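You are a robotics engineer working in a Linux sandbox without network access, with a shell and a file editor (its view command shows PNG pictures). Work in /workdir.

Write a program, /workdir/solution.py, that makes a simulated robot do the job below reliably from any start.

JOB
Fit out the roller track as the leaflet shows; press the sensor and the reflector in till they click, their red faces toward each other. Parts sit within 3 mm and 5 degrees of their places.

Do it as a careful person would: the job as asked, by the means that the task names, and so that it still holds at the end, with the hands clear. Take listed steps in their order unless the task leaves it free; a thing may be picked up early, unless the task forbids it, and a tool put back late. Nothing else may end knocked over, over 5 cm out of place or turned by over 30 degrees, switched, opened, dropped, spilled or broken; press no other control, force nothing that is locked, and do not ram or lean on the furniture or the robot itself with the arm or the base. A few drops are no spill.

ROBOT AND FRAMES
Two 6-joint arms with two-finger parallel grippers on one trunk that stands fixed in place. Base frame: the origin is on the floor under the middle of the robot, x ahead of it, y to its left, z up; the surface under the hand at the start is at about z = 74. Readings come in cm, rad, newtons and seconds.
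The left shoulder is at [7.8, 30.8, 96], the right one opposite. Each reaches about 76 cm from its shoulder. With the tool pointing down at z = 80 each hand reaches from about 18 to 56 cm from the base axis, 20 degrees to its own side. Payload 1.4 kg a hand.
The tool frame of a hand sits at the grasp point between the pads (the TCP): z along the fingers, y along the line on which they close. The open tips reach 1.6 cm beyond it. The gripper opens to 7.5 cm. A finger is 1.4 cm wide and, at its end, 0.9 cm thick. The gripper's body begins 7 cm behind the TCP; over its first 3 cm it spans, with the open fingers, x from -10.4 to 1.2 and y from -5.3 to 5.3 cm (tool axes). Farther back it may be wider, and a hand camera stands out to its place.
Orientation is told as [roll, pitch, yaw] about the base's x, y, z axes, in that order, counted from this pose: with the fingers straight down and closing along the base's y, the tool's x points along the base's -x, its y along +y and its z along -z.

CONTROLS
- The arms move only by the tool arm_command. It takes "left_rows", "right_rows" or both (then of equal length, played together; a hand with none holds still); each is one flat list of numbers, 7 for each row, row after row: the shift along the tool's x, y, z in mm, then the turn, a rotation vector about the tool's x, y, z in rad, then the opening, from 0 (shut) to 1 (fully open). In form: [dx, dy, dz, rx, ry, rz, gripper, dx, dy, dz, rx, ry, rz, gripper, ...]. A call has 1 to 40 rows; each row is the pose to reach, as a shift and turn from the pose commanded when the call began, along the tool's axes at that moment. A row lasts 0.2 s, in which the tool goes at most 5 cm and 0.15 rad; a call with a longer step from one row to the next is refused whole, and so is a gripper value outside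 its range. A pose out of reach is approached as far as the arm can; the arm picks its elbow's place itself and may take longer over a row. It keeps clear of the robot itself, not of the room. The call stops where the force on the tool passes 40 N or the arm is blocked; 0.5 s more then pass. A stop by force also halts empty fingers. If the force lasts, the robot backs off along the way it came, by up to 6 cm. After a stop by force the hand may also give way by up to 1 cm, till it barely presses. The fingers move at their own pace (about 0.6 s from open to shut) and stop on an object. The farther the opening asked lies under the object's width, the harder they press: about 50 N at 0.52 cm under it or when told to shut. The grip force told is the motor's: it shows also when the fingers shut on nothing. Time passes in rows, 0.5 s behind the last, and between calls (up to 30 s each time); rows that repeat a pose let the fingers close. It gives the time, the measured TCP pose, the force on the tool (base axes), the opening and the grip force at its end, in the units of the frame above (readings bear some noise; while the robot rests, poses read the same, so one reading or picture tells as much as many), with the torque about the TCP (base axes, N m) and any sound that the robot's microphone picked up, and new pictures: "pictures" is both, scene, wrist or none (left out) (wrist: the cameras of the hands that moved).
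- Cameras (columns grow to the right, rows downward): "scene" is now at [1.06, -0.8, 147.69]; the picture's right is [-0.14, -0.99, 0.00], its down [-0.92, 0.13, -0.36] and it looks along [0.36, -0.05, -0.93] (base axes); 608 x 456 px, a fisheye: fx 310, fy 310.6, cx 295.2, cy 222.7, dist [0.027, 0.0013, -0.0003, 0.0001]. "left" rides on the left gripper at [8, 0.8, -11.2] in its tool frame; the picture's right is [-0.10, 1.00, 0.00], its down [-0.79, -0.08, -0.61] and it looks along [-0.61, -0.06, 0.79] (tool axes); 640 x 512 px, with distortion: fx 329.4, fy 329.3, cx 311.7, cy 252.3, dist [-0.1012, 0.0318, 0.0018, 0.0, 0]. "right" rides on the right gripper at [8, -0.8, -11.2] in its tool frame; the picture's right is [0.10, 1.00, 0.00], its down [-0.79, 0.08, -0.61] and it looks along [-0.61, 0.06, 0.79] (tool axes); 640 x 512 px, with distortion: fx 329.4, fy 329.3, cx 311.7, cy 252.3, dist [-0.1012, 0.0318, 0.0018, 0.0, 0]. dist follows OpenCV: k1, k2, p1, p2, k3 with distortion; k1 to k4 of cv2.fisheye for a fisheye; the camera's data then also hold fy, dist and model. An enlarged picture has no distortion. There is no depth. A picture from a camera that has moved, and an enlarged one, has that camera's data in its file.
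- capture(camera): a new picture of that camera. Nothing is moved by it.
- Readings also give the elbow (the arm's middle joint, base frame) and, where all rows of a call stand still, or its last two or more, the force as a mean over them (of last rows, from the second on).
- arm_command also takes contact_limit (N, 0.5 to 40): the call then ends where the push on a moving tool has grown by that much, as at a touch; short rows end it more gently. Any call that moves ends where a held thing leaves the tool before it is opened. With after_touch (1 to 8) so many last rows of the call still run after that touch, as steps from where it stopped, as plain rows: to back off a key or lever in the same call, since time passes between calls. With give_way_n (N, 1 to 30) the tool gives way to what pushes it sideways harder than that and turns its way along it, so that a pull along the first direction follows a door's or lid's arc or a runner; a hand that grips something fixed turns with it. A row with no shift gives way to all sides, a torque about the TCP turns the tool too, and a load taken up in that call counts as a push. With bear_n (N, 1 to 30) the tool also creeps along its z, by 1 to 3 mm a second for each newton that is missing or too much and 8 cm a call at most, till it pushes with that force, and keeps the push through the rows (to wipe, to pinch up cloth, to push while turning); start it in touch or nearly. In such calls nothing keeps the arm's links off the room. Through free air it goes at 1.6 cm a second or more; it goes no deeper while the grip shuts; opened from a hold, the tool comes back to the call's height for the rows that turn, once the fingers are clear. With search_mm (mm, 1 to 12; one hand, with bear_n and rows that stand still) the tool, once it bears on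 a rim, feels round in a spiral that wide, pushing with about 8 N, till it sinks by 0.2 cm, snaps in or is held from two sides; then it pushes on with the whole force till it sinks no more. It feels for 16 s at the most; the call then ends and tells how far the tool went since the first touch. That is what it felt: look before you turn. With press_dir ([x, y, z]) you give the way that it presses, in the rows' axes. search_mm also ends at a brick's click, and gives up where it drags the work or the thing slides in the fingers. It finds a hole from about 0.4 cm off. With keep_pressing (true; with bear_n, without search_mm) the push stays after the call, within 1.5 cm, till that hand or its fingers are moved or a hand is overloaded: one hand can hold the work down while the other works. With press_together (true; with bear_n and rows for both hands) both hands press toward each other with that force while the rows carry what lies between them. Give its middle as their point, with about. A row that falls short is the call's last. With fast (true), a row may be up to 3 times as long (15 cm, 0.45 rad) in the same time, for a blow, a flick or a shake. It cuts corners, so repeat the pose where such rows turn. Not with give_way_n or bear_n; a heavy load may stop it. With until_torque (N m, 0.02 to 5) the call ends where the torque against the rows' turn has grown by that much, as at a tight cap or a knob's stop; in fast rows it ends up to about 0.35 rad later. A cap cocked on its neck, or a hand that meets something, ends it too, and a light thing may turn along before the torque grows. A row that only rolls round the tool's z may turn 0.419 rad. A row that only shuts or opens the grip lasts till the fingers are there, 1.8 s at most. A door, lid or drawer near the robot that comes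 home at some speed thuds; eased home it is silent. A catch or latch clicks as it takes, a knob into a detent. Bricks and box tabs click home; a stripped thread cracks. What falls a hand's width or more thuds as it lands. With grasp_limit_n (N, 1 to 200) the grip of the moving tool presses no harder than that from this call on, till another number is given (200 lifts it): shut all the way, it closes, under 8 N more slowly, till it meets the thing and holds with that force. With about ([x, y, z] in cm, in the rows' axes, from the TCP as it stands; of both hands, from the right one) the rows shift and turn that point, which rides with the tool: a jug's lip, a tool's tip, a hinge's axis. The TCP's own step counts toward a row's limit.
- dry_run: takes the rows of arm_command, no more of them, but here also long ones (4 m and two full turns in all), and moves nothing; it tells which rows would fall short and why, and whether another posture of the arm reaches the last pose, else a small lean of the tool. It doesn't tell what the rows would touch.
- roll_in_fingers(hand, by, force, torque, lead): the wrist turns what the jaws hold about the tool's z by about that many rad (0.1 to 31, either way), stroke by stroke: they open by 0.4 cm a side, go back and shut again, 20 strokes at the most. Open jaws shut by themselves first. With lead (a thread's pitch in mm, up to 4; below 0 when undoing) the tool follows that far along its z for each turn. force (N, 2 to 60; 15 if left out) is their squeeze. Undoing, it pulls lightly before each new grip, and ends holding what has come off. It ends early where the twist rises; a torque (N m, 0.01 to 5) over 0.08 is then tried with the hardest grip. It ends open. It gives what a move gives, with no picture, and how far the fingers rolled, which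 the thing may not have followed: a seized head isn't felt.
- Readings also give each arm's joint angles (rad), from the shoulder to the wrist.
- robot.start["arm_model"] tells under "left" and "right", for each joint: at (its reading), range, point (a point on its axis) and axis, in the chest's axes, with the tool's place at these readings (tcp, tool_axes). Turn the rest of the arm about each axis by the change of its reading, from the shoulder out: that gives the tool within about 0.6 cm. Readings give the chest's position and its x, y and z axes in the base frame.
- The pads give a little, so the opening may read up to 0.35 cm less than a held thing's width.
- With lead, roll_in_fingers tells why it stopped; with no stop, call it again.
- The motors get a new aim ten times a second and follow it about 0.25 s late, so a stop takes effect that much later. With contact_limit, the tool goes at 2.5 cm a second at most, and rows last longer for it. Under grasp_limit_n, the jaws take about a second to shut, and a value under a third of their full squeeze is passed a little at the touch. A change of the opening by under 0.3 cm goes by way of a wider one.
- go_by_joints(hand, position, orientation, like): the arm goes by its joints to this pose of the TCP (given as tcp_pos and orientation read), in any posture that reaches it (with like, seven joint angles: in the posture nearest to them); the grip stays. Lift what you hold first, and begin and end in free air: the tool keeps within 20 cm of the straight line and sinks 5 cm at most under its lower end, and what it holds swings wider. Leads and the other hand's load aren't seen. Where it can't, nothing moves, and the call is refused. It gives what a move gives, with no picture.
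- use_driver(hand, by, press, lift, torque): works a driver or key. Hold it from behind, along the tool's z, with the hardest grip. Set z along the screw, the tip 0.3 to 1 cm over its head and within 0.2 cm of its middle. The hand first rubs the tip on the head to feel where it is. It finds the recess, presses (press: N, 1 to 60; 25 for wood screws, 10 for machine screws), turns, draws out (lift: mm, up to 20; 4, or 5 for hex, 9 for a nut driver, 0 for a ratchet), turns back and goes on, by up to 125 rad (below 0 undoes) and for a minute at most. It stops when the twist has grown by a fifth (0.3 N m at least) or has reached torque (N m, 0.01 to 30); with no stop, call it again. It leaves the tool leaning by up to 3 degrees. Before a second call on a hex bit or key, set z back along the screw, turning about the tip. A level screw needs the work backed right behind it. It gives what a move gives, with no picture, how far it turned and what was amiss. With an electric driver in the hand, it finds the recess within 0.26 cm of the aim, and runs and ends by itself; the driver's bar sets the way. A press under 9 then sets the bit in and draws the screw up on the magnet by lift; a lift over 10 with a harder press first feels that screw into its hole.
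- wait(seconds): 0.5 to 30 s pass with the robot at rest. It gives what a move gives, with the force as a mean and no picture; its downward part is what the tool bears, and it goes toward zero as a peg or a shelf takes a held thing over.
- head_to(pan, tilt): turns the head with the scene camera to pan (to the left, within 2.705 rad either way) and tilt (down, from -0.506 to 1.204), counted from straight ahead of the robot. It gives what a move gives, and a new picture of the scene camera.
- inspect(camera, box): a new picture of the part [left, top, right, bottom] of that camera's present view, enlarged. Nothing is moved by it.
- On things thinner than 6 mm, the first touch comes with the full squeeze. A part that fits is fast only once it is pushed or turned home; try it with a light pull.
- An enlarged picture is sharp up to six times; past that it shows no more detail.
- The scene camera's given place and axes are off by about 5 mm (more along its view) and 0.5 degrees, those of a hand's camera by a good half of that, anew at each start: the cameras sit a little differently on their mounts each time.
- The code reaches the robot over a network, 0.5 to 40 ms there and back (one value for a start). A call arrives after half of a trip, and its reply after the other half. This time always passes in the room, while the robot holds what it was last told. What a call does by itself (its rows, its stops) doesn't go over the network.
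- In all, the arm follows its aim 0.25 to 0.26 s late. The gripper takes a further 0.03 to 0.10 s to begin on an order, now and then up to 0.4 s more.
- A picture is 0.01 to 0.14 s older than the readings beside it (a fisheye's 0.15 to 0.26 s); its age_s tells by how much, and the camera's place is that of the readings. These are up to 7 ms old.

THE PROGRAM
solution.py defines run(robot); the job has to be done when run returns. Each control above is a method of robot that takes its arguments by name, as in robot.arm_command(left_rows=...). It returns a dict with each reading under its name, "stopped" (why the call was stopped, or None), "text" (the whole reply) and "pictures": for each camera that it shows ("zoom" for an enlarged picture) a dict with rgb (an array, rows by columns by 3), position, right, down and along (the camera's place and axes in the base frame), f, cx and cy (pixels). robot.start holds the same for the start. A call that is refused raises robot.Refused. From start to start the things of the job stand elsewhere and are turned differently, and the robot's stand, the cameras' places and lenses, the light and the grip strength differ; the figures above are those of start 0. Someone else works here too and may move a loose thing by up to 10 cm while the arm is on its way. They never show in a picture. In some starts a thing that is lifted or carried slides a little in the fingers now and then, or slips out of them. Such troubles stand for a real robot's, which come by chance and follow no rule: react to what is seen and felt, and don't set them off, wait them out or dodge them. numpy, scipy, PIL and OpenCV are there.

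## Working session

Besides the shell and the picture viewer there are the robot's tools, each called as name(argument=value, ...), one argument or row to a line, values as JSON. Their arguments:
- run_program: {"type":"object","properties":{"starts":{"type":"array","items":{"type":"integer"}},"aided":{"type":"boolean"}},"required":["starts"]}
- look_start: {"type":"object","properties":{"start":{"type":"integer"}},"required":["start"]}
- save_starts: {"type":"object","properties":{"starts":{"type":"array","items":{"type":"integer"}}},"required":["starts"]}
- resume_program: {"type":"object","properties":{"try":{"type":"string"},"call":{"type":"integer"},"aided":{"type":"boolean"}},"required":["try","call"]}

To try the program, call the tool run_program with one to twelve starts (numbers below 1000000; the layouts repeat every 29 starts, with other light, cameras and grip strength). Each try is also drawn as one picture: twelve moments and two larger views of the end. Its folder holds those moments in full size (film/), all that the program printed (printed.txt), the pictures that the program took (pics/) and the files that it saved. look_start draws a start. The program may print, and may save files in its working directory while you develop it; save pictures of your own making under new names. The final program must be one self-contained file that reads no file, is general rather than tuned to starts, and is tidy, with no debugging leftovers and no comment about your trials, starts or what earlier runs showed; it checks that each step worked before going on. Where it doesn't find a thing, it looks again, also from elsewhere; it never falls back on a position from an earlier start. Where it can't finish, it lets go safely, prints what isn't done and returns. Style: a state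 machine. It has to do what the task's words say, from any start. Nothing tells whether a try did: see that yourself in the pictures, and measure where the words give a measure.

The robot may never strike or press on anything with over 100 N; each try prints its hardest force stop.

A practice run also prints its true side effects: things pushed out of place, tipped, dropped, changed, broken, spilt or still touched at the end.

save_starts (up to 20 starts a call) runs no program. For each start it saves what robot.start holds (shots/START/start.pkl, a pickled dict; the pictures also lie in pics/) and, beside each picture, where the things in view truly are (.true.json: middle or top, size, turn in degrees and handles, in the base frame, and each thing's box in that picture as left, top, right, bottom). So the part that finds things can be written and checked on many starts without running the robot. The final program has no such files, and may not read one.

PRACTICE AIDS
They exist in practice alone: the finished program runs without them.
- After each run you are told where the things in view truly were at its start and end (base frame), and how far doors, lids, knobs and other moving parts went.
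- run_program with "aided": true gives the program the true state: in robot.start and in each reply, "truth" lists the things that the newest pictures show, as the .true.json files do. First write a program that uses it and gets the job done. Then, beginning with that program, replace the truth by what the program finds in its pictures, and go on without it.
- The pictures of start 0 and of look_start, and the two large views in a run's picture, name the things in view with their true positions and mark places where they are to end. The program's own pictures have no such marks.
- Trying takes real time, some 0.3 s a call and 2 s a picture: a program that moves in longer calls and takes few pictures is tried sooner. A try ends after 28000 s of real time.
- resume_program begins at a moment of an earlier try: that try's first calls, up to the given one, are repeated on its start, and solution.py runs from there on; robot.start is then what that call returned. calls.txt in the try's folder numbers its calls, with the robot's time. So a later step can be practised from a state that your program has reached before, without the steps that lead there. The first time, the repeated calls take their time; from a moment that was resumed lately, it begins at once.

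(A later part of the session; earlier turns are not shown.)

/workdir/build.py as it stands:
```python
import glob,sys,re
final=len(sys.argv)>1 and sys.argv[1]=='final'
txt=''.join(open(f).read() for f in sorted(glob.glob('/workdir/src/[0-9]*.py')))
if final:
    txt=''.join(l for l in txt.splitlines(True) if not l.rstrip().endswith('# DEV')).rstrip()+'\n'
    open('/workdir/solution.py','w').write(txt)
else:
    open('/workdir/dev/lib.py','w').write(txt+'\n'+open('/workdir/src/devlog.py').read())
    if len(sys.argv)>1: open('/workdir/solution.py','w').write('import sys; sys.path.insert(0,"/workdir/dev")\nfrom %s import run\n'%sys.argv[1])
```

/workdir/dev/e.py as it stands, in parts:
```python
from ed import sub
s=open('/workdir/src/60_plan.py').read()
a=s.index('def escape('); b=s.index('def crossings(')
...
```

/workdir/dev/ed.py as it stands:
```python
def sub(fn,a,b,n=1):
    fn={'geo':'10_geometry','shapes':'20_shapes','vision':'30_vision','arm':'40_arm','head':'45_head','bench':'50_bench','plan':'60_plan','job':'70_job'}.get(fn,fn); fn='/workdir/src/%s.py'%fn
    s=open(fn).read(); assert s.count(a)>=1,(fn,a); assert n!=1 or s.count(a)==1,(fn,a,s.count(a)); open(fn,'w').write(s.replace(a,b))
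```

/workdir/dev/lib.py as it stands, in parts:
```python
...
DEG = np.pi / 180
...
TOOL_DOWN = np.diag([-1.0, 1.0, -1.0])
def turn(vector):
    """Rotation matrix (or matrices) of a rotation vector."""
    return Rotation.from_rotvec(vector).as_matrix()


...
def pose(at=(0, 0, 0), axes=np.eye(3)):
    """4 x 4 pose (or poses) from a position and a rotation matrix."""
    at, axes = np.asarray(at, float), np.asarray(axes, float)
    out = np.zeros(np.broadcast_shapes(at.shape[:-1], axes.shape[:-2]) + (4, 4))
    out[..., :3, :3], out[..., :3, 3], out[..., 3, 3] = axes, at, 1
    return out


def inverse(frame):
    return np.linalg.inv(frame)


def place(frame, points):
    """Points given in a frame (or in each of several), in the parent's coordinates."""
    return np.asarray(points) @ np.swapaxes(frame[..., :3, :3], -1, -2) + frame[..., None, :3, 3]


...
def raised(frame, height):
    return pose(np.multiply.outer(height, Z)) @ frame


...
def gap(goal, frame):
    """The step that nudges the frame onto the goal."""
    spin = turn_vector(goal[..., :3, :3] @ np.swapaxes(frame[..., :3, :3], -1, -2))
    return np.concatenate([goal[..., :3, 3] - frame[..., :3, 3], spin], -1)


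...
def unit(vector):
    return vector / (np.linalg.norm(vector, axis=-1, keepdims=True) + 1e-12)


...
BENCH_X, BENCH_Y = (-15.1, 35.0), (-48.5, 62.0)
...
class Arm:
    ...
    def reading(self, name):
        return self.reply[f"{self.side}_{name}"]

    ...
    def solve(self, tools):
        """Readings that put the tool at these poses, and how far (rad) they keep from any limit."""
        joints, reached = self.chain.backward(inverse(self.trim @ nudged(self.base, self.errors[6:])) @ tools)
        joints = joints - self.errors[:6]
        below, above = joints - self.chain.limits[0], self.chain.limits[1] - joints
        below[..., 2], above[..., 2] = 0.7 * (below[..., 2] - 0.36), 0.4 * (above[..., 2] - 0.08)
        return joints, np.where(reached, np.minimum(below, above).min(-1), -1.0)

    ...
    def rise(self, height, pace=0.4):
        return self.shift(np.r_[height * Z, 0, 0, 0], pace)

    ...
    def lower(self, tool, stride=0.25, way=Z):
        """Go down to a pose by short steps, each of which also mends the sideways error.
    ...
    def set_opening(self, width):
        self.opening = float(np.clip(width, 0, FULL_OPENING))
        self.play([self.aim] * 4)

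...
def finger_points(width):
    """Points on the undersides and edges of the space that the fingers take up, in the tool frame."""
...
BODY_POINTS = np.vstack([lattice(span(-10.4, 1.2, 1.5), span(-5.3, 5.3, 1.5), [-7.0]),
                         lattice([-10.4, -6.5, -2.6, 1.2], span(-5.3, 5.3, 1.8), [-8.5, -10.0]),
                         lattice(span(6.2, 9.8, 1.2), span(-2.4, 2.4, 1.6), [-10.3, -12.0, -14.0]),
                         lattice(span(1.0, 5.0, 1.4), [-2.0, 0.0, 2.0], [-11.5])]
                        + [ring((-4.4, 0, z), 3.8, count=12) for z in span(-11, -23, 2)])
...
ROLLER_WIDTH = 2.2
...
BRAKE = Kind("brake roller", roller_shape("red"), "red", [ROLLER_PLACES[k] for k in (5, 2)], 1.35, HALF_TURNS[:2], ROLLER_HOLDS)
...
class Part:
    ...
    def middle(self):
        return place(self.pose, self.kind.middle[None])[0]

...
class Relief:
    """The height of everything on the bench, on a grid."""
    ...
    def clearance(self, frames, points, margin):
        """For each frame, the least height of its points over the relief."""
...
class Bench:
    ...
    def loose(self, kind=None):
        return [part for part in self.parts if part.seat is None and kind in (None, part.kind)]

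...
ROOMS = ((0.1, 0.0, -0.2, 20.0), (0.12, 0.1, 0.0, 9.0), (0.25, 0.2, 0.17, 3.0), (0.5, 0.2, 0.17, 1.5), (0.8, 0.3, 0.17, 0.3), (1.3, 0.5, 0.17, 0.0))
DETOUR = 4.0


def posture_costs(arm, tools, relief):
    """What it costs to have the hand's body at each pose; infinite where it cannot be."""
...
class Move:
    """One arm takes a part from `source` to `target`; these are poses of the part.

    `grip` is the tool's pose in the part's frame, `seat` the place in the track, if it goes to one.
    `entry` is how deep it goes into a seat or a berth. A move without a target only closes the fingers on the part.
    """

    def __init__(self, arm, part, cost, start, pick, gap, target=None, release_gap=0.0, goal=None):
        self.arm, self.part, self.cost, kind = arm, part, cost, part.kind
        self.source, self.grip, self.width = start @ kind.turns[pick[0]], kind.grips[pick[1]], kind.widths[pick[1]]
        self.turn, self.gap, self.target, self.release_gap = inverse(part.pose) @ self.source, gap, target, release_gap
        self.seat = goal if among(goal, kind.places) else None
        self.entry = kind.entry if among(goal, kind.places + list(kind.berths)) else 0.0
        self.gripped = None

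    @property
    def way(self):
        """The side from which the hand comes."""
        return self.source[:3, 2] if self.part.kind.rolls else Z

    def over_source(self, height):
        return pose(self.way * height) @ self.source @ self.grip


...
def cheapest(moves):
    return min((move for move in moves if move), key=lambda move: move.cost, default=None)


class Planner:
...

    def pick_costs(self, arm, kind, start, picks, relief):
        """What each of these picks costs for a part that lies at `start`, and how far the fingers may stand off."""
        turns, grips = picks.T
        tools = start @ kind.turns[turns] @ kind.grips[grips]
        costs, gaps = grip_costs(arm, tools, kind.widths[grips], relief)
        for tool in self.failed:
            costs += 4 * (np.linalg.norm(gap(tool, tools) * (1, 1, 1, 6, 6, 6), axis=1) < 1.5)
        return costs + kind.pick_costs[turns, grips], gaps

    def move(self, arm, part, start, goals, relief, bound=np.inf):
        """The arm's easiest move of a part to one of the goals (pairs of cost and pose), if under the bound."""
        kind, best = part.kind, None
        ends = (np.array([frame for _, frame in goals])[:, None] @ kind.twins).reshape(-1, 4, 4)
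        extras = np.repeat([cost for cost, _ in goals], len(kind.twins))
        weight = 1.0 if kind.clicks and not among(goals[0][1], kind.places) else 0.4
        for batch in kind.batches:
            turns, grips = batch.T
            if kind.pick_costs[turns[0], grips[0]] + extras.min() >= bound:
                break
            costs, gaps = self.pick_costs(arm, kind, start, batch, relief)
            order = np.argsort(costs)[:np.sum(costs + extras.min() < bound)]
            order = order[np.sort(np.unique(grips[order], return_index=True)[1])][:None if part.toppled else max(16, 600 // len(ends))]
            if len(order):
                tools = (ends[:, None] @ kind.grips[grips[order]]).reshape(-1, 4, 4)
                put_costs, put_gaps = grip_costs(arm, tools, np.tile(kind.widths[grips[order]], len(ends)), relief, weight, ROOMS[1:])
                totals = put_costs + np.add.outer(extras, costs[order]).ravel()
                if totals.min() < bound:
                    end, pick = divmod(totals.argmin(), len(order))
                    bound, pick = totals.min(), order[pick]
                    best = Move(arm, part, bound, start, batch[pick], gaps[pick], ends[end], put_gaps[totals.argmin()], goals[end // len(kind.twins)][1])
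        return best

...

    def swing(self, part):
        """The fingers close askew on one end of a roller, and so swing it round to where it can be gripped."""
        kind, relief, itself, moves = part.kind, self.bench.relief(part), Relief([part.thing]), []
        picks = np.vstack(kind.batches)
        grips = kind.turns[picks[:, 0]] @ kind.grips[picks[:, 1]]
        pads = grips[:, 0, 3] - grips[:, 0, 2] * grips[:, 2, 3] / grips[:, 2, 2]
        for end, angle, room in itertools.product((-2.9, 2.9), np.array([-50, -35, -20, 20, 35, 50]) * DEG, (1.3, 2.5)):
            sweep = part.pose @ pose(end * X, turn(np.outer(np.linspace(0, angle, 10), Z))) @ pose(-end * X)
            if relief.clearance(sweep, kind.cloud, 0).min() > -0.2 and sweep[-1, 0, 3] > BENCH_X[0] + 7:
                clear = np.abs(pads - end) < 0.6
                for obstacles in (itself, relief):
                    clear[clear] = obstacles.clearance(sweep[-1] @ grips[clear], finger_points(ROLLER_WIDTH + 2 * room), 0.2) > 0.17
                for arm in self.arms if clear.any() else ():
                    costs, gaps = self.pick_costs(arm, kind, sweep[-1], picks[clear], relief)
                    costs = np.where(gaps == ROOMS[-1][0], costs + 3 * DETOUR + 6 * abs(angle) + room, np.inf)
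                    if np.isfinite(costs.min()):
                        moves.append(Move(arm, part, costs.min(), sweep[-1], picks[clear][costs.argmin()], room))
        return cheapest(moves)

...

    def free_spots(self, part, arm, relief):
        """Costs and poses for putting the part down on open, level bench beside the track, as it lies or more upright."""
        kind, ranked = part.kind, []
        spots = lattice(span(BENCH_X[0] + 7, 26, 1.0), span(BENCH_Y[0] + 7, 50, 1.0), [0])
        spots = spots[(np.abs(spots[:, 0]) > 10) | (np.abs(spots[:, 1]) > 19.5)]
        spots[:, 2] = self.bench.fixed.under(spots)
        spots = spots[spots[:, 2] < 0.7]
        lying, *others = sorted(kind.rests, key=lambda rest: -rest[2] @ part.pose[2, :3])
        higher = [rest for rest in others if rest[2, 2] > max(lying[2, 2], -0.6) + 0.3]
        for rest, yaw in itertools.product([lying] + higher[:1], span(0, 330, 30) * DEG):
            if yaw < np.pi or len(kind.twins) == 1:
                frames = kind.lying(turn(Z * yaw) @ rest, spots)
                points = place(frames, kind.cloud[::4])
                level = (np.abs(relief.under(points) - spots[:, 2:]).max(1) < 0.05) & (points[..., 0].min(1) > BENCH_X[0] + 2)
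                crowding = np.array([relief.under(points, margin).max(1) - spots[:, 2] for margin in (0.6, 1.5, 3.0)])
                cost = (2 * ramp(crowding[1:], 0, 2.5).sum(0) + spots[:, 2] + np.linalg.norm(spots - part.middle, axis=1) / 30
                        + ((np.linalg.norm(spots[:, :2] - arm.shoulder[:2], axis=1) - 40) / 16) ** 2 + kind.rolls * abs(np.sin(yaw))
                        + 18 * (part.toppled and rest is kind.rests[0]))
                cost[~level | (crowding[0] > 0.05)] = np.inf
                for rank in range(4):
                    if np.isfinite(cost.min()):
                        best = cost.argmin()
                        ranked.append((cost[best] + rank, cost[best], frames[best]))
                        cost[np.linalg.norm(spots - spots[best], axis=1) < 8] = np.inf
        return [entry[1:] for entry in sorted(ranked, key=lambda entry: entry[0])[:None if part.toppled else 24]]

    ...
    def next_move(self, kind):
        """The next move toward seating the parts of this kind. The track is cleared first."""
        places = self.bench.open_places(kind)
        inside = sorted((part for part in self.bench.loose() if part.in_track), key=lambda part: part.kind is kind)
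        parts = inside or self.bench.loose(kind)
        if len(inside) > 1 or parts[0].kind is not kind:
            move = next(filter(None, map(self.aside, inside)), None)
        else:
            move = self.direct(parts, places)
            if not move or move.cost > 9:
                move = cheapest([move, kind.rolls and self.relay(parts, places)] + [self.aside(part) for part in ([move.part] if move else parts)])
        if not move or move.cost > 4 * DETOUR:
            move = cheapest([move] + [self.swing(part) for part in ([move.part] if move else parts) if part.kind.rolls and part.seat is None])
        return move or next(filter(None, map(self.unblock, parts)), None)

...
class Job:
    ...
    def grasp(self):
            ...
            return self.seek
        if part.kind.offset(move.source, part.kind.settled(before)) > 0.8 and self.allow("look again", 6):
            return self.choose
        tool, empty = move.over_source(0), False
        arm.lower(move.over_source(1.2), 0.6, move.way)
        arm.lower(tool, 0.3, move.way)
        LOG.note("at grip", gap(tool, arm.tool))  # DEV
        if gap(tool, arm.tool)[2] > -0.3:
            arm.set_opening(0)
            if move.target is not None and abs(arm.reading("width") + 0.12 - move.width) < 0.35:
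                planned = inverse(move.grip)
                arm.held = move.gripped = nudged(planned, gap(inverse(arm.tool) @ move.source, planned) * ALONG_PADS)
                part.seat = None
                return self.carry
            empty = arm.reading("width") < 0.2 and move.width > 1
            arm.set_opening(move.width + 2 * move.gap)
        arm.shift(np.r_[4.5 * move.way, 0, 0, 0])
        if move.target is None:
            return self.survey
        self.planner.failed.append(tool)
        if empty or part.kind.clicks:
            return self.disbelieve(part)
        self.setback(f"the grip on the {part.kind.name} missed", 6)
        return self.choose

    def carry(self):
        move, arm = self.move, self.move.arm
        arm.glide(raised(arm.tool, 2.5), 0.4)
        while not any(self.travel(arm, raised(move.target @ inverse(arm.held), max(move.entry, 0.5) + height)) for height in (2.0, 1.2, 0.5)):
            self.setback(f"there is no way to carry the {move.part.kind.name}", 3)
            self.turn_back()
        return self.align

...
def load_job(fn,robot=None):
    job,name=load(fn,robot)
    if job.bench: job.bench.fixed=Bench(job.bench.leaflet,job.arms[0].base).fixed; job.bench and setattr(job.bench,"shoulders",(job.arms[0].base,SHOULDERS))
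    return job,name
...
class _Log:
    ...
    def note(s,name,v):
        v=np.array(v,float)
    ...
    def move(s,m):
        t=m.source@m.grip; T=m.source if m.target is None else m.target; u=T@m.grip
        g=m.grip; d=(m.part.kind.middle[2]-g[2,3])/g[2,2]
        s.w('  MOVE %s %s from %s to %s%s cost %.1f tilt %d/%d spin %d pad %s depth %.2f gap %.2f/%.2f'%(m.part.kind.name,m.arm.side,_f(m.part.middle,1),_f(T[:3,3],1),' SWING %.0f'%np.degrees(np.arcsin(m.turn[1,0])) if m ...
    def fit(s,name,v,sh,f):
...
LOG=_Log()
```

```bash
cd /workdir/dev; python - <<'E'
from ed import sub
s=open('/workdir/src/60_plan.py').read()
a=s.index('    def swing(self, part):'); b=s.index('    def free_spots(')
new='''    def fetch(self, part):
        """The fingers pinch one end of a roller that cannot be picked up. They swing it round as they close, and draw it nearer."""
        relief, itself, moves = self.bench.relief(part), Relief([part.thing]), []
        for twin, end, angle in itertools.product(part.kind.twins, (-4.3, -3.6, -2.9, 2.9), np.array([0, -20, 20, -35, 35, -50, 50]) * DEG):
            sweep = part.pose @ twin @ pose(end * X, turn(np.outer(np.linspace(0, angle, 10), Z))) @ pose(-end * X)
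            if relief.clearance(sweep, part.kind.cloud, 0).min() > -0.2 and sweep[-1, 0, 3] > BENCH_X[0] + 7:
                for arm, room in itertools.product(self.arms, (1.3, 2.5)):
                    if move := self.pinch(arm, part, sweep[-1], pose(end * X) @ PINCHES, room, (relief, itself)):
                        move.cost += 3 * DETOUR + 6 * abs(angle) + 2 * (abs(end) - 2.9) + room
                        moves += [move] * bool(angle or move.haul.any())
        return cheapest(moves)

    def pinch(self, arm, part, swung, grips, room, reliefs):
        """The easiest of these grips on a roller as it will lie when swung, with the haul toward the shoulder that can follow."""
        costs = posture_costs(arm, swung @ grips, reliefs[0])
        costs, grips = costs[np.isfinite(costs)], grips[np.isfinite(costs)]
        tools, inward = swung @ grips, (arm.shoulder - part.middle) * (1, 1, 0)
        for relief, (margin, cost) in itertools.product(reliefs, ((0.3, np.inf), (0.6, 3.0), (0.9, 1.5))):
            costs[relief.clearance(tools, finger_points(ROLLER_WIDTH + 2 * room), margin) < 0.17] += cost
        if not np.isfinite(costs).any():
            return None
        steps = pose(np.outer(np.arange(1, np.clip(np.linalg.norm(inward) - 52, 2, 9)), unit(inward)))
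        free = reliefs[0].clearance(steps[:, None] @ tools, np.vstack([finger_points(ROLLER_WIDTH + 1.0), BODY_POINTS]), 0.5) > 0.17
        hauls = np.cumprod(free & (reliefs[0].clearance(steps @ swung, part.kind.cloud, 0.3) > -0.2)[:, None], 0).sum(0)
        costs += self.distrust(tools) + 0.6 * (8 - hauls)
        move = Move(arm, part, costs.min(), swung, grips[costs.argmin()], ROLLER_WIDTH, room)
        move.haul = hauls[costs.argmin()] * unit(inward)
        return move

'''
open('/workdir/src/60_plan.py','w').write(s[:a]+new+s[b:])
sub('plan','''DETOUR = 4.0
''','''DETOUR = 4.0
PINCHES = np.array([pose(axes=turn(X * spin * DEG) @ TOOL_DOWN @ turn(Y * side * pitch * DEG)) @ pose(-Z * depth)
                    for spin, side, pitch, depth in itertools.product((0, -7, 7), (1, -1), (15, 30, 38, 42, 45, 48, 51), (1.2, 1.6))])
''')
sub('plan','''A move without a target only closes the fingers on the part.
    """

    def __init__(self, arm, part, cost, start, pick, gap, target=None, release_gap=0.0, goal=None):
        self.arm, self.part, self.cost, kind = arm, part, cost, part.kind
        self.source, self.grip, self.width = start @ kind.turns[pick[0]], kind.grips[pick[1]], kind.widths[pick[1]]
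        self.turn, self.gap, self.target, self.release_gap = inverse(part.pose) @ self.source, gap, target, release_gap''',
'''A move without a target draws the part along the bench by `haul`.
    """

    def __init__(self, arm, part, cost, source, grip, width, gap, target=None, release_gap=0.0, goal=None):
        self.arm, self.part, self.cost, kind = arm, part, cost, part.kind
        self.source, self.turn, self.grip, self.width = source, inverse(part.pose) @ source, grip, width
        self.gap, self.target, self.release_gap = gap, target, release_gap''')
sub('plan','        self.gripped = None\n','        self.gripped = self.haul = None\n')
sub('plan','''        for tool in self.failed:
            costs += 4 * (np.linalg.norm(gap(tool, tools) * (1, 1, 1, 6, 6, 6), axis=1) < 1.5)
        return costs + kind.pick_costs[turns, grips], gaps
''','''        return costs + self.distrust(tools) + kind.pick_costs[turns, grips], gaps
''')
sub('plan','''    def pick_costs(self, arm''','''    def distrust(self, tools):
        """The extra cost of poses like those in which a grip has failed."""
        return sum(4 * (np.linalg.norm(gap(tool, tools) * (1, 1, 1, 6, 6, 6), axis=1) < 1.5) for tool in self.failed)

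    def pick_costs(self, arm''')
sub('plan','''                    best = Move(arm, part, bound, start, batch[pick], gaps[pick], ends[end], put_gaps[totals.argmin()], goals[end // len(kind.twins)][1])''',
'''                    best = Move(arm, part, bound, start @ kind.turns[turns[pick]], kind.grips[grips[pick]], kind.widths[grips[pick]], gaps[pick],
                                ends[end], put_gaps[totals.argmin()], goals[end // len(kind.twins)][1])''')
sub('plan','self.swing(part)','self.fetch(part)')
sub('job','''            arm.set_opening(0)
            if move.target is not None and abs(''','''            arm.set_opening(0)
            if move.target is None:
                return self.haul
            if abs(''')
sub('job','''        if move.target is None:
            return self.survey
        self.planner.failed.append(tool)''','''        self.planner.failed.append(tool)''')
sub('job','''    def carry(self):''','''    def haul(self):
        """Draw a roller nearer along the bench, and see anew how it lies."""
        move, arm = self.move, self.move.arm
        self.planner.failed.append(move.over_source(0))
        if arm.reading("width") > 0.25 and move.haul.any():
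            arm.lower(pose(move.haul) @ move.over_source(0.3), 0.9, -unit(move.haul))
        LOG.note("hauled", gap(move.over_source(0), arm.tool))  # DEV
        arm.set_opening(move.width + 1.0)
        arm.rise(4.5)
        return self.survey

    def carry(self):''')
s=open('/workdir/src/devlog.py').read()
s=s.replace("' SWING %.0f'%np.degrees(np.arcsin(m.turn[1,0]))","' SWING %.0f haul %.0f'%(np.degrees(np.arcsin(m.turn[1,0])),np.linalg.norm(m.haul))")
open('/workdir/src/devlog.py','w').write(s)
E
cd ..; python build.py; cat > dev/fetch_t.py <<'E'
from tk import *
import lib
lib.LOG.w=print
for f in ('041_start48/dbg/s0086_choose','041_start48/dbg/s0107_choose','038_start15/dbg/s0089_choose'):
    job,name=load_job(f'/workdir/runs/{f}.pkl')
    for p in job.bench.loose():
        if p.kind.rolls and p.middle[0]>20:
            d=(p.middle-job.arms[0].shoulder)[:2]; print(f,p.kind.name,p.middle,'D %.1f psi %.0f'%(np.linalg.norm(d),np.degrees(np.arccos(abs(unit(d)@p.pose[:2,0])))))
            t=time.time(); m=job.planner.fetch(p); print('  t',round(time.time()-t,1))
            if m: lib.LOG.move(m)
E
cd dev; python fetch_t.py
```

```text
041_start48/dbg/s0086_choose brake roller [25.91 38.92  1.1 ] D 69.0 psi 69
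  t 0.5
  MOVE brake roller left from [25.9 38.9 1.1] to [28.2 36.9 1.1] SWING -50 haul 8 cost 29.4 tilt 47/47 spin 0 pad [-3.6 0.0] depth 1.60 gap 2.50/0.00
041_start48/dbg/s0107_choose brake roller [30.36 34.23  1.1 ] D 73.2 psi 14
  t 0.0
038_start15/dbg/s0089_choose brake roller [26.89 26.27  1.11] D 70.7 psi 30
  t 0.4
  MOVE brake roller left from [26.9 26.3 1.1] to [27.4 27.7 1.1] SWING -20 haul 7 cost 21.9 tilt 47/47 spin 0 pad [-4.3 0.0] depth 1.60 gap 1.30/0.00
038_start15/dbg/s0089_choose steel roller [24.42 38.97  1.12] D 69.4 psi 18
  t 0.5
  MOVE steel roller left from [24.4 39.0 1.1] to [24.4 39.0 1.1] SWING 0 haul 5 cost 18.1 tilt 48/48 spin 0 pad [-2.9 0.0] depth 1.60 gap 1.30/0.00
```

```bash
cd /workdir/dev; cat > fetch_d.py <<'E'
from tk import *
job,name=load_job(f'/workdir/runs/041_start48/dbg/s0107_choose.pkl'); arm=job.arms[0]
p=max(job.bench.loose(BRAKE),key=lambda p:p.middle[0]); rel=job.bench.relief(p)
for q in job.bench.loose(): print(q.kind.name,q.middle,q.pose[:2,0])
for twin in p.kind.twins:
  for end in (-4.3,):
    tools=p.pose@twin@pose(end*X)@PINCHES
    j,room=arm.solve(tools); r2=arm.solve(raised(tools,3.))[1]
    for k in np.argsort(-room)[:8]: print(end,k,tools[k,:3,2],'room %.2f %.2f'%(room[k],r2[k]),j[k],'body',rel.clearance(tools[k],BODY_POINTS,.5), place(tools[k],BODY_POINTS)[np.argmin(place(tools[k],BODY_POINTS)[:,2])])
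E
python fetch_d.py; sed -n 100,172p ../src/20_shapes.py
```

```text
brake roller [30.36 34.23  1.1 ] [0.96 0.27]
steel roller [-12.7   36.21   1.11] [-0.14  0.99]
steel roller [-4.19 40.51  1.72] [1. 0.]
side guide [  7.18 -31.5    0.96] [-0.05  1.  ]
side guide [-13.07 -34.15   1.02] [-1.    0.04]
steel roller [ 4.24 20.65  1.11] [0.96 0.29]
end stop [ 10.02 -38.53   5.01] [ 1. -0.]
sensor [ -2.21 -22.3    2.65] [0.83 0.56]
steel roller [17.9  44.18  1.11] [-0.52  0.85]
steel roller [-2.06 46.22  1.11] [-0.97  0.24]
reflector [-11.29 -15.41   2.88] [-0.94 -0.35]
-4.3 55 [ 0.77  0.13 -0.62] room 0.23 0.23 [-0.02  1.36  0.72  0.13  1.67  0.26] body -0.13520598 [10.73 31.23  0.68]
-4.3 54 [ 0.77  0.13 -0.62] room 0.19 0.19 [-0.02  1.4   0.67  0.16  1.67  0.26] body -0.38502747 [11.04 31.28  0.43]
-4.3 27 [ 0.75  0.21 -0.63] room 0.15 0.15 [0.01 1.41 0.62 0.22 1.77 0.19] body -0.03865826 [12.   26.63  0.97]
-4.3 26 [ 0.75  0.21 -0.63] room 0.11 0.11 [0.01 1.45 0.55 0.25 1.77 0.19] body -0.2903558 [12.3  26.72  0.72]
-4.3 53 [ 0.74  0.12 -0.66] room 0.09 0.08 [-0.02  1.45  0.52  0.31  1.65  0.26] body 0.66573393 [10.72 31.33  1.48]
-4.3 83 [ 0.73  0.28 -0.62] room 0.03 0.03 [0.04 1.5  0.44 0.32 1.87 0.12] body -0.33019727 [12.   26.67  0.68]
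-4.3 52 [ 0.74  0.12 -0.66] room 0.02 0.00 [-0.02  1.5   0.42  0.35  1.65  0.26] body 0.40010512 [11.01 31.37  1.22]
-4.3 0 [-0.25 -0.07 -0.97] room -1.00 -1.00 [-0.06  1.54  0.25  1.58  1.49  0.2 ] body -53.67997 [39.36 31.23  6.33]
-4.3 0 [ 0.25  0.07 -0.97] room -1.00 -1.00 [-0.03  1.53  0.25  1.08  1.6  -2.91] body -50.678112 [21.36 37.23  6.33]
-4.3 1 [ 0.25  0.07 -0.97] room -1.00 -1.00 [-0.03  1.53  0.25  1.08  1.61 -2.91] body -50.29175 [21.26 37.2   6.71]
-4.3 2 [ 0.48  0.13 -0.87] room -1.00 -1.00 [-0.02  1.59  0.25  0.77  1.67 -2.92] body -45.849937 [20.45 36.97  3.  ]
-4.3 3 [ 0.48  0.13 -0.87] room -1.00 -1.00 [-0.02  1.58  0.25  0.77  1.67 -2.92] body -45.503548 [20.26 36.92  3.35]
-4.3 4 [ 0.59  0.16 -0.79] room -1.00 -1.00 [-0.01  1.63  0.25  0.59  1.71 -2.93] body -44.55241 [20.32 36.94  1.16]
-4.3 5 [ 0.59  0.16 -0.79] room -1.00 -1.00 [-0.01  1.63  0.25  0.59  1.71 -2.93] body -44.23723 [20.08 36.87  1.47]
-4.3 6 [ 0.64  0.18 -0.74] room -1.00 -1.00 [-0.01  1.66  0.25  0.49  1.72 -2.94] body -43.805588 [20.35 36.95  0.23]
-4.3 7 [ 0.64  0.18 -0.74] room -1.00 -1.00 [-0.01  1.65  0.25  0.5   1.72 -2.94] body -43.508354 [20.09 36.87  0.53]
    def spots_seen(self, eye):
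        return self.unhidden(eye, self.spots, (self.spot_normals * unit(eye - self.spots)).sum(1) > 0.3)


def box(x, y, z):
    """Corners of a box; each argument is a range, or half a length about zero."""
    return lattice(*[(-side, side) if np.isscalar(side) else side for side in (x, y, z)])


def ring(centre, radius, axis=2, count=16):
    angles = np.arange(count) * 2 * np.pi / count
    flat = np.c_[np.cos(angles), np.sin(angles), np.zeros(count)]
    return np.asarray(centre) + radius * np.roll(flat, axis + 1, axis=1)


def rod(profile, paint, z=0.0, count=16):
    """A round body along x, from pairs of x and radius."""
    return Solid(*[ring((x, 0, z), radius, 0, count) for x, radius in profile], paint=paint, smooth=True)


BENCH_HEIGHT = 74.0
RAIL_TOP = 5.5
NOTCHES = [13.3 - 4 * k for k in range(7)]
STOP_SLOT, SOCKET_Y, SOCKET_X, POST_TOP = -14.3, -10.7, 7.4, 6.2
SENSOR_HOLDER, REFLECTOR_HOLDER = (-3.98, -38.55, 1.79), (1.34, -38.55, 1.79)


def socket_solids(mouth, height, ends, half_x, half_y):
    """A post with a square hole in its top."""
    boxes = [box(ends, (side * half_y, side * 1.39), (-height, 0)) for side in (-1, 1)]
    boxes += [box(wall, half_y, (-height, 0)) for wall in ((ends[0], -half_x), (half_x, ends[1]))]
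    return [Solid(corners + mouth) for corners in boxes + [box(half_x, half_y, (-height, -1.1))]]


def track_solids():
    solids = [Solid(box(8.77, 18.26, (0, 0.8)))]
    cuts = [(y, 0.36, 1.33) for y in NOTCHES] + [(STOP_SLOT, 0.455, 2.75)]
    highs, lows = [16.3] + [y - half for y, half, _ in cuts], [y + half for y, half, _ in cuts] + [-16.3]
    for side in (-1, 1):
        teeth = (side * 4.41, side * 5.24)
        solids.append(Solid(box((side * 5.24, side * 5.99), 16.3, (0.8, RAIL_TOP))))
        for low, high in zip(lows, highs):
            crown = (low + 0.18 * (low > -16), high - 0.18 * (high < 16))
            solids.append(Solid(box(teeth, (low, high), (0.8, 5.28)), box(teeth, crown, (5.4, RAIL_TOP))))
        solids += [Solid(box(teeth, (y - half, y + half), (0.8, RAIL_TOP - depth))) for y, half, depth in cuts]
        for y in (11.3, -8.7):
            levels = ((RAIL_TOP, 0.245), (6.48, 0.245), (6.68, 0.1))
            solids.append(Solid(*[ring((side * 5.2, y, z), radius) for z, radius in levels]))
        solids += [Solid(*[ring((side * 7.6, y, z), 0.42) for z in (0.8, 1.17)]) for y in (-17.1, 17.1)]
    return (solids + socket_solids((-SOCKET_X, SOCKET_Y, POST_TOP), 5.4, (-1.09, 1.29), 0.55, 0.56)
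            + socket_solids((SOCKET_X, SOCKET_Y, POST_TOP), 5.4, (-1.11, 1.1), 0.28, 0.955))


def fixture_solids():
    """The roller tray and the holder strip, which are bolted to the bench beside the track."""
    solids = [Solid(box((-10.5, 14.45), (23.3, 43.25), (0, 0.6))), Solid(box((-7.97, 16.93), (-41.07, -35.94), (0, 0.6)))]
    solids += [Solid(box(0.37, 0.17, (0.6, 1.0)) + at) for at in lattice([-7.5, -0.9, 4.9, 11.5], 24.9 + 2.4 * np.arange(8), [0])]
    solids += socket_solids(SENSOR_HOLDER, 1.19, (-1.09, 1.09), 0.59, 0.59) + socket_solids(REFLECTOR_HOLDER, 1.19, (-1.09, 1.09), 0.32, 0.99)
    solids += [Solid(box(0.56, 0.33, (0.6, 1.72)) + at) for at in lattice([6.66, 13.47], [-39.39, -37.72], [0])]
    return solids + [Solid(*[ring((x, y, z), 0.42) for z in (0.6, 0.97)]) for x, y in ((2, 28.5), (2, 38.1), (-6.9, -38.5), (15.9, -38.5))]


TRACK = Shape(track_solids(), step=0.4)
FIXTURES = Shape(TRACK.solids + fixture_solids(), step=0.4)
PALLET = [Solid(box((-9.1, 15.3), (51.4, 80), (0, 1.25))), Solid(box((-3.0, 10), (52.5, 54.5), (0, 5.5))), Solid(box((-8.5, 14.5), (54.5, 80), (0, 4.0)))]
NEXT_BENCH_AND_WALL = [Solid(box((-35, 45), (-75, -53), (0, 5.5))), Solid(box((35, 49), 75, (0, 60)))]
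# The plate that carries the robot's shoulders, in the base frame.
SHOULDERS = [Solid(box((-7.5, 17.1), 43.5, (82, 86.2)))] + [Solid(*[ring((6, y, z), 5.0) for z in (86, 101)]) for y in (-30, 30)]
LEAFLET = Shape([Solid(box((0, 0.3), 21.1, (0.15, 0.15)), box((14.7, 15.0), 21.1, (25.5, 25.5)), smooth=True)], step=1.0)
LEAFLET_BULK = [Solid(box((-0.1, 20), 21.2, (0, 0)), box((14.5, 20), 21.2, (26.5, 26.5)))]
BENCH_X, BENCH_Y = (-15.1, 35.0), (-48.5, 62.0)
BENCH_TOP = Shape([Solid(box((-15.1, 60), (-48.5, 90), (-3, 0)))], step=1.0)
SEAMS = Shape([Solid(box((side * 5.24, side * 5.99), 16.3, (RAIL_TOP - 0.05, RAIL_TOP))) for side in (-1, 1)], step=1.0)
```

```bash
cd /workdir/dev; python - <<'E'
from ed import sub
sub('plan','relief.clearance(sweep, part.kind.cloud, 0).min() > -0.2','relief.clearance(sweep, 0.9 * part.kind.cloud, 0).min() > -0.1')
sub('plan','(reliefs[0].clearance(steps @ swung, part.kind.cloud, 0.3) > -0.2)','(reliefs[0].clearance(steps @ swung, 0.9 * part.kind.cloud, 0.4) > -0.1)')
E
cd ..; python build.py; cd dev; python fetch_t.py; cat go.py; cat ../runs/041_start48/calls.txt | sed -n 84,90p
```

```text
041_start48/dbg/s0086_choose brake roller [25.91 38.92  1.1 ] D 69.0 psi 69
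  t 0.5
  MOVE brake roller left from [25.9 38.9 1.1] to [28.2 36.9 1.1] SWING -50 haul 8 cost 29.4 tilt 47/47 spin 0 pad [-3.6 0.0] depth 1.60 gap 2.50/0.00
041_start48/dbg/s0107_choose brake roller [30.36 34.23  1.1 ] D 73.2 psi 14
  t 0.2
038_start15/dbg/s0089_choose brake roller [26.89 26.27  1.11] D 70.7 psi 30
  t 0.4
  MOVE brake roller left from [26.9 26.3 1.1] to [27.4 27.7 1.1] SWING -20 haul 7 cost 21.9 tilt 47/47 spin 0 pad [-4.3 0.0] depth 1.60 gap 1.30/0.00
038_start15/dbg/s0089_choose steel roller [24.42 38.97  1.12] D 69.4 psi 18
  t 0.4
  MOVE steel roller left from [24.4 39.0 1.1] to [24.4 39.0 1.1] SWING 0 haul 5 cost 18.1 tilt 48/48 spin 0 pad [-2.9 0.0] depth 1.60 gap 1.30/0.00
import lib,traceback,json,os,glob
def run(robot):
    cfg=json.load(open('/workdir/dev/cfg.json')); L=lib.LOG; L.skip=[lib.KINDS[i] for i in cfg.get('skip',[])]
    robot=L.begin(robot); lib.cv2.setNumThreads(1); L.w("env "+str({k:v for k,v in os.environ.items() if "THREAD" in k}))
    try:
        if cfg.get('resume'):
            fn=glob.glob('/workdir/runs/%s*/dbg/s%04d_%s*.pkl'%tuple(cfg['resume']))[0]; job,name=lib.load_job(fn,robot); L.calls=cfg['resume'][1]
            job.work(getattr(job,name))
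        else: lib.run(robot)
    except Exception: L.w(traceback.format_exc()); print(traceback.format_exc()[-600:])
84 202.1 s inspect
85 202.1 s inspect
86 202.2 s inspect
87 237.6 s arm_command
88 237.6 s capture
89 240.2 s arm_command
90 240.3 s capture
```

```bash
cd /workdir/dev; cat > fetch_d.py <<'E'
from tk import *
job,name=load_job(f'/workdir/runs/041_start48/dbg/s0107_choose.pkl'); arm=job.arms[0]
p=max(job.bench.loose(BRAKE),key=lambda p:p.middle[0]); rel=job.bench.relief(p); it=Relief([p.thing])
tools=p.pose@pose(-4.3*X)@PINCHES
c=posture_costs(arm,tools,rel); print(c[np.isfinite(c)],np.where(np.isfinite(c)))
print(rel.clearance(p.pose,.9*p.kind.cloud,0),rel.clearance(p.pose,.9*p.kind.cloud,0.4))
for k in np.where(np.isfinite(c))[0]:
    print([ (r.clearance(tools[k],finger_points(4.8),m)) for r in (rel,it) for m in (.3,.6,.9)])
    u=unit((arm.shoulder-p.middle)*(1,1,0))
    print([rel.clearance(pose(u*s)@tools[k],BODY_POINTS,.5) for s in range(9)])
E
python fetch_d.py
```

```text
[6.04] (array([53]),)
0.11005195 -59.14301
[array(0.15, dtype=float32), array(0.15, dtype=float32), array(0.15, dtype=float32), array(0.15, dtype=float32), array(0.15, dtype=float32), array(0.15, dtype=float32)]
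[array(0.67, dtype=float32), array(0.87, dtype=float32), array(0.87, dtype=float32), array(0.87, dtype=float32), array(0.87, dtype=float32), array(0.87, dtype=float32), array(0.67, dtype=float32), array(0.67, dtype=float32), array(0.87, dtype=float32)]
```

```bash
cd /workdir/dev; python - <<'E'
from ed import sub
sub('plan','(15, 30, 38, 42, 45, 48, 51), (1.2, 1.6)','(15, 30, 38, 42, 45, 47, 49, 51), (1.3, 1.7)')
sub('plan','2 * room), margin) < 0.17] += cost','2 * room), margin) < 0.1] += cost')
sub('plan','BODY_POINTS]), 0.5) > 0.17\n','BODY_POINTS]), 0.5) > 0.1\n')
E
cd ..; python build.py go; cd dev; python fetch_t.py; echo '{"resume":["041_start48",107,"choose"],"skip":[1,2,3,4,5]}' > cfg.json
```

```text
041_start48/dbg/s0086_choose brake roller [25.91 38.92  1.1 ] D 69.0 psi 69
  t 0.5
  MOVE brake roller left from [25.9 38.9 1.1] to [27.8 37.3 1.1] SWING -50 haul 8 cost 25.4 tilt 48/48 spin 0 pad [-2.9 0.0] depth 1.70 gap 2.50/0.00
041_start48/dbg/s0107_choose brake roller [30.36 34.23  1.1 ] D 73.2 psi 14
  t 0.2
  MOVE brake roller left from [30.4 34.2 1.1] to [30.4 34.2 1.1] SWING 0 haul 8 cost 20.9 tilt 49/49 spin 0 pad [-4.3 0.0] depth 1.70 gap 1.30/0.00
038_start15/dbg/s0089_choose brake roller [26.89 26.27  1.11] D 70.7 psi 30
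  t 0.5
  MOVE brake roller left from [26.9 26.3 1.1] to [27.4 27.7 1.1] SWING -20 haul 7 cost 21.4 tilt 48/48 spin 0 pad [-4.3 0.0] depth 1.70 gap 1.30/0.00
038_start15/dbg/s0089_choose steel roller [24.42 38.97  1.12] D 69.4 psi 18
  t 0.6
  MOVE steel roller left from [24.4 39.0 1.1] to [24.4 39.0 1.1] SWING 0 haul 5 cost 18.0 tilt 47/47 spin 0 pad [-2.9 0.0] depth 1.70 gap 1.30/0.00
```

resume_program(
  try="041_start48",
  call=107,
)

```text
start 48: the program ran to its end; ended at 453 s after 96 calls; force stops 0; side effects: none; picture: runs/042_start48/film.png
truly, at the start (base frame, cm): steel roller middle [54.0, 19.4, 75.1], turned 107.0 degrees; steel roller middle [45.5, 39.2, 75.7], turned -90.0 degrees; brake roller middle [76.3, 29.0, 75.1], turned 98.0 degrees; steel roller middle [47.6, 44.9, 75.1], turned -104.0 degrees; brake roller middle [43.6, 21.0, 75.6], turned -2.0 degrees; steel roller middle [37.0, 34.9, 75.1], turned -172.0 degrees; side guide middle [36.7, -35.5, 74.9], turned -92.0 degrees; side guide middle [56.9, -32.8, 74.9], turned 3.0 degrees; end stop middle [59.7, -39.8, 77.6], turned -90.0 degrees; light sensor middle [47.2, -23.8, 76.1], turned -57.0 degrees; reflector middle [38.4, -16.7, 76.4], turned 110.0 degrees; solenoid valve middle [23.5, -65.0, 76.3], turned -90.0 degrees; blanking block middle [33.5, -65.0, 75.7], turned -90.0 degrees; solenoid valve middle [43.5, -69.0, 76.3], turned -90.0 degrees; solenoid valve middle [33.5, -73.0, 76.3], turned -90.0 degrees; solenoid valve middle [23.5, -73.0, 76.3], turned -90.0 degrees
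truly, at the end (base frame, cm): steel roller middle [54.0, 19.4, 75.1], turned 107.0 degrees; steel roller middle [45.5, 39.2, 75.7], turned -90.0 degrees; brake roller middle [49.7, 3.9, 78.5], turned -90.0 degrees; steel roller middle [67.6, 42.9, 75.1], turned 32.0 degrees; steel roller middle [47.6, 44.9, 75.1], turned -104.0 degrees; brake roller middle [49.6, -8.0, 78.5], turned 90.0 degrees; steel roller middle [37.0, 34.9, 75.1], turned -172.0 degrees; side guide middle [36.7, -35.5, 74.9], turned -92.0 degrees; side guide middle [56.9, -32.8, 74.9], turned 3.0 degrees; end stop middle [59.7, -39.8, 77.6], turned -90.0 degrees; light sensor middle [47.2, -23.8, 76.1], turned -57.0 degrees; reflector middle [38.4, -16.7, 76.4], turned 110.0 degrees; solenoid valve middle [23.5, -65.0, 76.3], turned -90.0 degrees; solenoid valve middle [23.5, -73.0, 76.3], turned -90.0 degrees; blanking block middle [33.5, -65.0, 75.7], turned -90.0 degrees; solenoid valve middle [33.5, -73.0, 76.3], turned -90.0 degrees
Setback: no brake roller can be gripped.
Not fitted: 5 x steel roller, 2 x side guide, 1 x end stop, 1 x sensor, 1 x reflector.
```

```bash
cd /workdir; head -60 runs/042_start48/log.txt | cut -c1-200
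```

```text
env {'OPENBLAS_NUM_THREADS': '1', 'OMP_NUM_THREADS': '1'}
== choose call 107 t 0 real 0
  MOVE brake roller left from [30.4 34.2 1.1] to [30.4 34.2 1.1] SWING 0 haul 8 cost 20.9 tilt 49/49 spin 0 pad [-4.3 0.0] depth 1.70 gap 1.30/0.00
== approach call 107 t 0 real 2
  c108 l n26  at[24.94 33.08 9.87] lag[-0.00 -0.21 -0.66] w4.84 F[7 1 0] 
  f001 locate e0.00 p0.00 s0.00 at[0.00 0.00 0.00][0.0 0.0 0.0] sd[0.290 0.261 0.326]
  f002 part brake roller e0.77 p1.00 s1.00 at[30.26 36.22 1.33][0.3 -0.5 11.5] sd[0.103 0.034 0.058]
  f003 part steel roller e0.60 p1.00 s0.27 at[18.48 44.52 1.24][-0.0 -0.1 120.9] sd[0.151 0.157 0.129]
  # PRECAUTION ('new grip', <lib.Part object at 0x7f68af1f6fd0>)
== choose call 109 t 270 real 16
  # SETBACK no brake roller can be gripped
== survey call 109 t 270 real 19
  c110 l n26  at[-44.07 55.81 25.82] lag[-0.06 -0.28 0.01] w4.84 F[1 5 3] 
  f004 survey bra [29.7 36.1 1.1] m0.82; ste [-12.7 36.2 1.1] m0.80; ste [-4.2 40.5 1.7] m0.79; sid [7.2 -31.5 1.0] m0.75; sid [-13.1 -34.2 1.0] m0.75; ste [4.2 20.7 1.1] m0.71; end [10.0 -38.5 5.0] m
== calibrate call 119 t 281 real 68
== look_around call 119 t 281 real 68
== choose call 119 t 281 real 68
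  MOVE brake roller left from [29.7 36.1 1.1] to [29.7 36.1 1.1] SWING -0 haul 8 cost 19.2 tilt 49/49 spin 0 pad [-4.3 0.0] depth 1.70 gap 1.30/0.00
== approach call 119 t 281 real 70
  c120 l n24  at[24.07 35.30 9.64] lag[0.10 -0.20 -0.43] w4.84 F[-18 -1 0] 
  f005 locate e0.00 p0.00 s0.00 at[0.00 0.00 0.00][0.0 0.0 0.0] sd[0.299 0.257 0.336]
  f006 part brake roller e0.77 p0.99 s1.00 at[30.08 36.09 1.21][0.0 -0.3 11.4] sd[0.111 0.018 0.060]
  f007 part steel roller e0.48 p1.00 s0.31 at[18.31 44.34 1.18][0.2 -0.2 121.3] sd[0.166 0.121 0.140]
== grasp call 121 t 315 real 101
  c122 l n6  at[24.59 35.16 5.38] lag[0.07 -0.24 -0.52] w4.84 F[-15 -1 3] 
  f008 locate e0.00 p0.00 s0.00 at[0.00 0.00 0.00][0.0 0.0 0.0] sd[0.295 0.252 0.338]
  f009 part brake roller e0.73 p0.82 s1.00 at[30.11 36.12 1.25][0.0 -0.4 11.4] sd[0.120 0.020 0.037]
  c124 l n6  at[24.83 35.02 4.77] lag[-0.18 -0.11 -0.52] w4.84 F[5 0 2] 
  c125 l n6  at[24.72 35.10 3.94] lag[-0.21 -0.12 -0.28] w4.84 F[-7 -1 1] 
  c126 l n4  at[24.40 35.05 3.11] lag[0.03 -0.04 0.13] w4.84 F[-4 0 -0] 
  c127 l n6  at[24.55 35.19 3.07] lag[0.00 -0.11 -0.13] w4.84 F[-1 1 1] 
  c128 l n6  at[24.66 35.13 2.93] lag[-0.08 -0.08 -0.28] w4.84 F[-7 -1 1] 
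  c129 l n6  at[24.50 35.19 2.52] lag[0.04 -0.13 -0.18] w4.84 F[1 1 -0] 
  c130 l n4  at[24.74 35.16 2.53] lag[-0.14 -0.12 -0.39] w4.84 F[-5 -1 2] 
  c131 l n4  at[24.68 35.12 2.35] lag[-0.17 -0.09 -0.42] w4.81 F[-5 -0 2] 
  # at grip [-0.08 0.03 -0.03][-0.2 0.4 -0.1]
  c132 l n4  at[24.68 35.17 2.34] lag[-0.17 -0.14 -0.41] w2.03 F[0 1 0] 
== haul call 132 t 333 real 121
  c133 l n6  at[24.11 35.14 2.39] lag[-0.49 -0.17 -0.29] w2.03 F[7 0 0] 
  c134 l n6  at[23.14 35.12 2.37] lag[-0.42 -0.21 -0.14] w2.03 F[6 0 0] 
  c135 l n6  at[22.15 34.96 2.39] lag[-0.33 -0.13 0.00] w2.03 F[6 1 0] 
  c136 l n6  at[21.13 34.92 2.37] lag[-0.21 -0.11 0.16] w2.03 F[5 0 -0] 
  c137 l n6  at[20.00 34.86 2.39] lag[0.02 -0.07 0.29] w2.03 F[5 0 0] 
  c138 l n6  at[19.18 34.81 2.37] lag[-0.06 -0.05 0.45] w2.03 F[4 1 0] 
  c139 l n6  at[18.06 34.72 2.36] lag[0.16 0.02 0.62] w2.03 F[4 1 0] 
  c140 l n6  at[17.10 34.57 2.41] lag[0.22 0.16 0.73] w2.03 F[11 2 -1] 
  c141 l n3  at[16.46 34.71 2.37] lag[0.38 0.10 0.90] w2.03 F[4 -0 1] 
  # hauled [8.14 0.44 -0.04][0.0 -0.6 0.1]
  c142 l n4  at[16.51 34.75 2.41] lag[0.32 0.06 0.85] w3.24 F[3 0 -2] 
  c143 l n12  at[16.73 34.72 7.03] lag[0.11 0.09 0.73] w3.24 F[-6 0 0] 
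== survey call 143 t 352 real 146
  c144 l n22  at[-44.03 55.92 25.78] lag[-0.10 -0.39 0.06] w3.24 F[0 3 1] 
  f010 survey bra [21.6 35.4 1.1] m0.80; ste [-12.7 36.2 1.1] m0.80; ste [-4.2 40.5 1.7] m0.79; sid [7.2 -31.5 1.0] m0.76; sid [-13.1 -34.2 1.0] m0.75; ste [4.2 20.7 1.1] m0.71; end [10.0 -38.5 5.0] m
== calibrate call 153 t 358 real 179
== look_around call 153 t 358 real 179
== choose call 153 t 358 real 179
  MOVE brake roller left from [21.6 35.4 1.1] to [0.0 5.3 4.5] cost 3.8 tilt 45/45 spin 0 pad [0.0 0.0] depth 1.40 gap 1.30/1.30
== approach call 153 t 358 real 179
  c154 l n23  at[20.42 35.44 9.30] lag[0.16 -0.21 -0.20] w4.83 F[-10 -0 0] 
  f011 locate e0.00 p0.00 s0.00 at[0.00 0.00 0.00][0.0 0.0 0.0] sd[0.298 0.238 0.322]
```

```bash
cd /workdir/dev; python - <<'E'
from ed import sub
sub('job','can be gripped", 1)','can be gripped", 2)')
E
cd ..; python build.py go; echo '{"resume":["041_start48",86,"choose"],"skip":[1,2,3,4,5]}' > dev/cfg.json
```

```text
(no output)
```

resume_program(
  try="041_start48",
  call=86,
)

```text
start 48: the program ran to its end; ended at 369 s after 86 calls; force stops 0; side effects: none; picture: runs/043_start48/film.png
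truly, at the start (base frame, cm): steel roller middle [54.0, 19.4, 75.1], turned 107.0 degrees; steel roller middle [45.5, 39.2, 75.7], turned -90.0 degrees; brake roller middle [76.3, 29.0, 75.1], turned 98.0 degrees; steel roller middle [47.6, 44.9, 75.1], turned -104.0 degrees; brake roller middle [43.6, 21.0, 75.6], turned -2.0 degrees; steel roller middle [37.0, 34.9, 75.1], turned -172.0 degrees; side guide middle [36.7, -35.5, 74.9], turned -92.0 degrees; side guide middle [56.9, -32.8, 74.9], turned 3.0 degrees; end stop middle [59.7, -39.8, 77.6], turned -90.0 degrees; light sensor middle [47.2, -23.8, 76.1], turned -57.0 degrees; reflector middle [38.4, -16.7, 76.4], turned 110.0 degrees; solenoid valve middle [23.5, -65.0, 76.3], turned -90.0 degrees; blanking block middle [33.5, -65.0, 75.7], turned -90.0 degrees; solenoid valve middle [43.5, -69.0, 76.3], turned -90.0 degrees; solenoid valve middle [33.5, -73.0, 76.3], turned -90.0 degrees; solenoid valve middle [23.5, -73.0, 76.3], turned -90.0 degrees
truly, at the end (base frame, cm): steel roller middle [54.0, 19.4, 75.1], turned 107.0 degrees; steel roller middle [45.5, 39.2, 75.7], turned -90.0 degrees; brake roller middle [49.7, 4.0, 78.5], turned -90.0 degrees; steel roller middle [67.6, 42.9, 75.1], turned 32.0 degrees; steel roller middle [47.6, 44.9, 75.1], turned -104.0 degrees; brake roller middle [49.6, -8.0, 78.5], turned 90.0 degrees; steel roller middle [37.0, 34.9, 75.1], turned -172.0 degrees; side guide middle [36.7, -35.5, 74.9], turned -92.0 degrees; side guide middle [56.9, -32.8, 74.9], turned 3.0 degrees; end stop middle [59.7, -39.8, 77.6], turned -90.0 degrees; light sensor middle [47.2, -23.8, 76.1], turned -57.0 degrees; reflector middle [38.4, -16.7, 76.4], turned 110.0 degrees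; solenoid valve middle [23.5, -65.0, 76.3], turned -90.0 degrees; solenoid valve middle [23.5, -73.0, 76.3], turned -90.0 degrees; blanking block middle [33.5, -65.0, 75.7], turned -90.0 degrees; solenoid valve middle [33.5, -73.0, 76.3], turned -90.0 degrees
Not fitted: 5 x steel roller, 2 x side guide, 1 x end stop, 1 x sensor, 1 x reflector.
```

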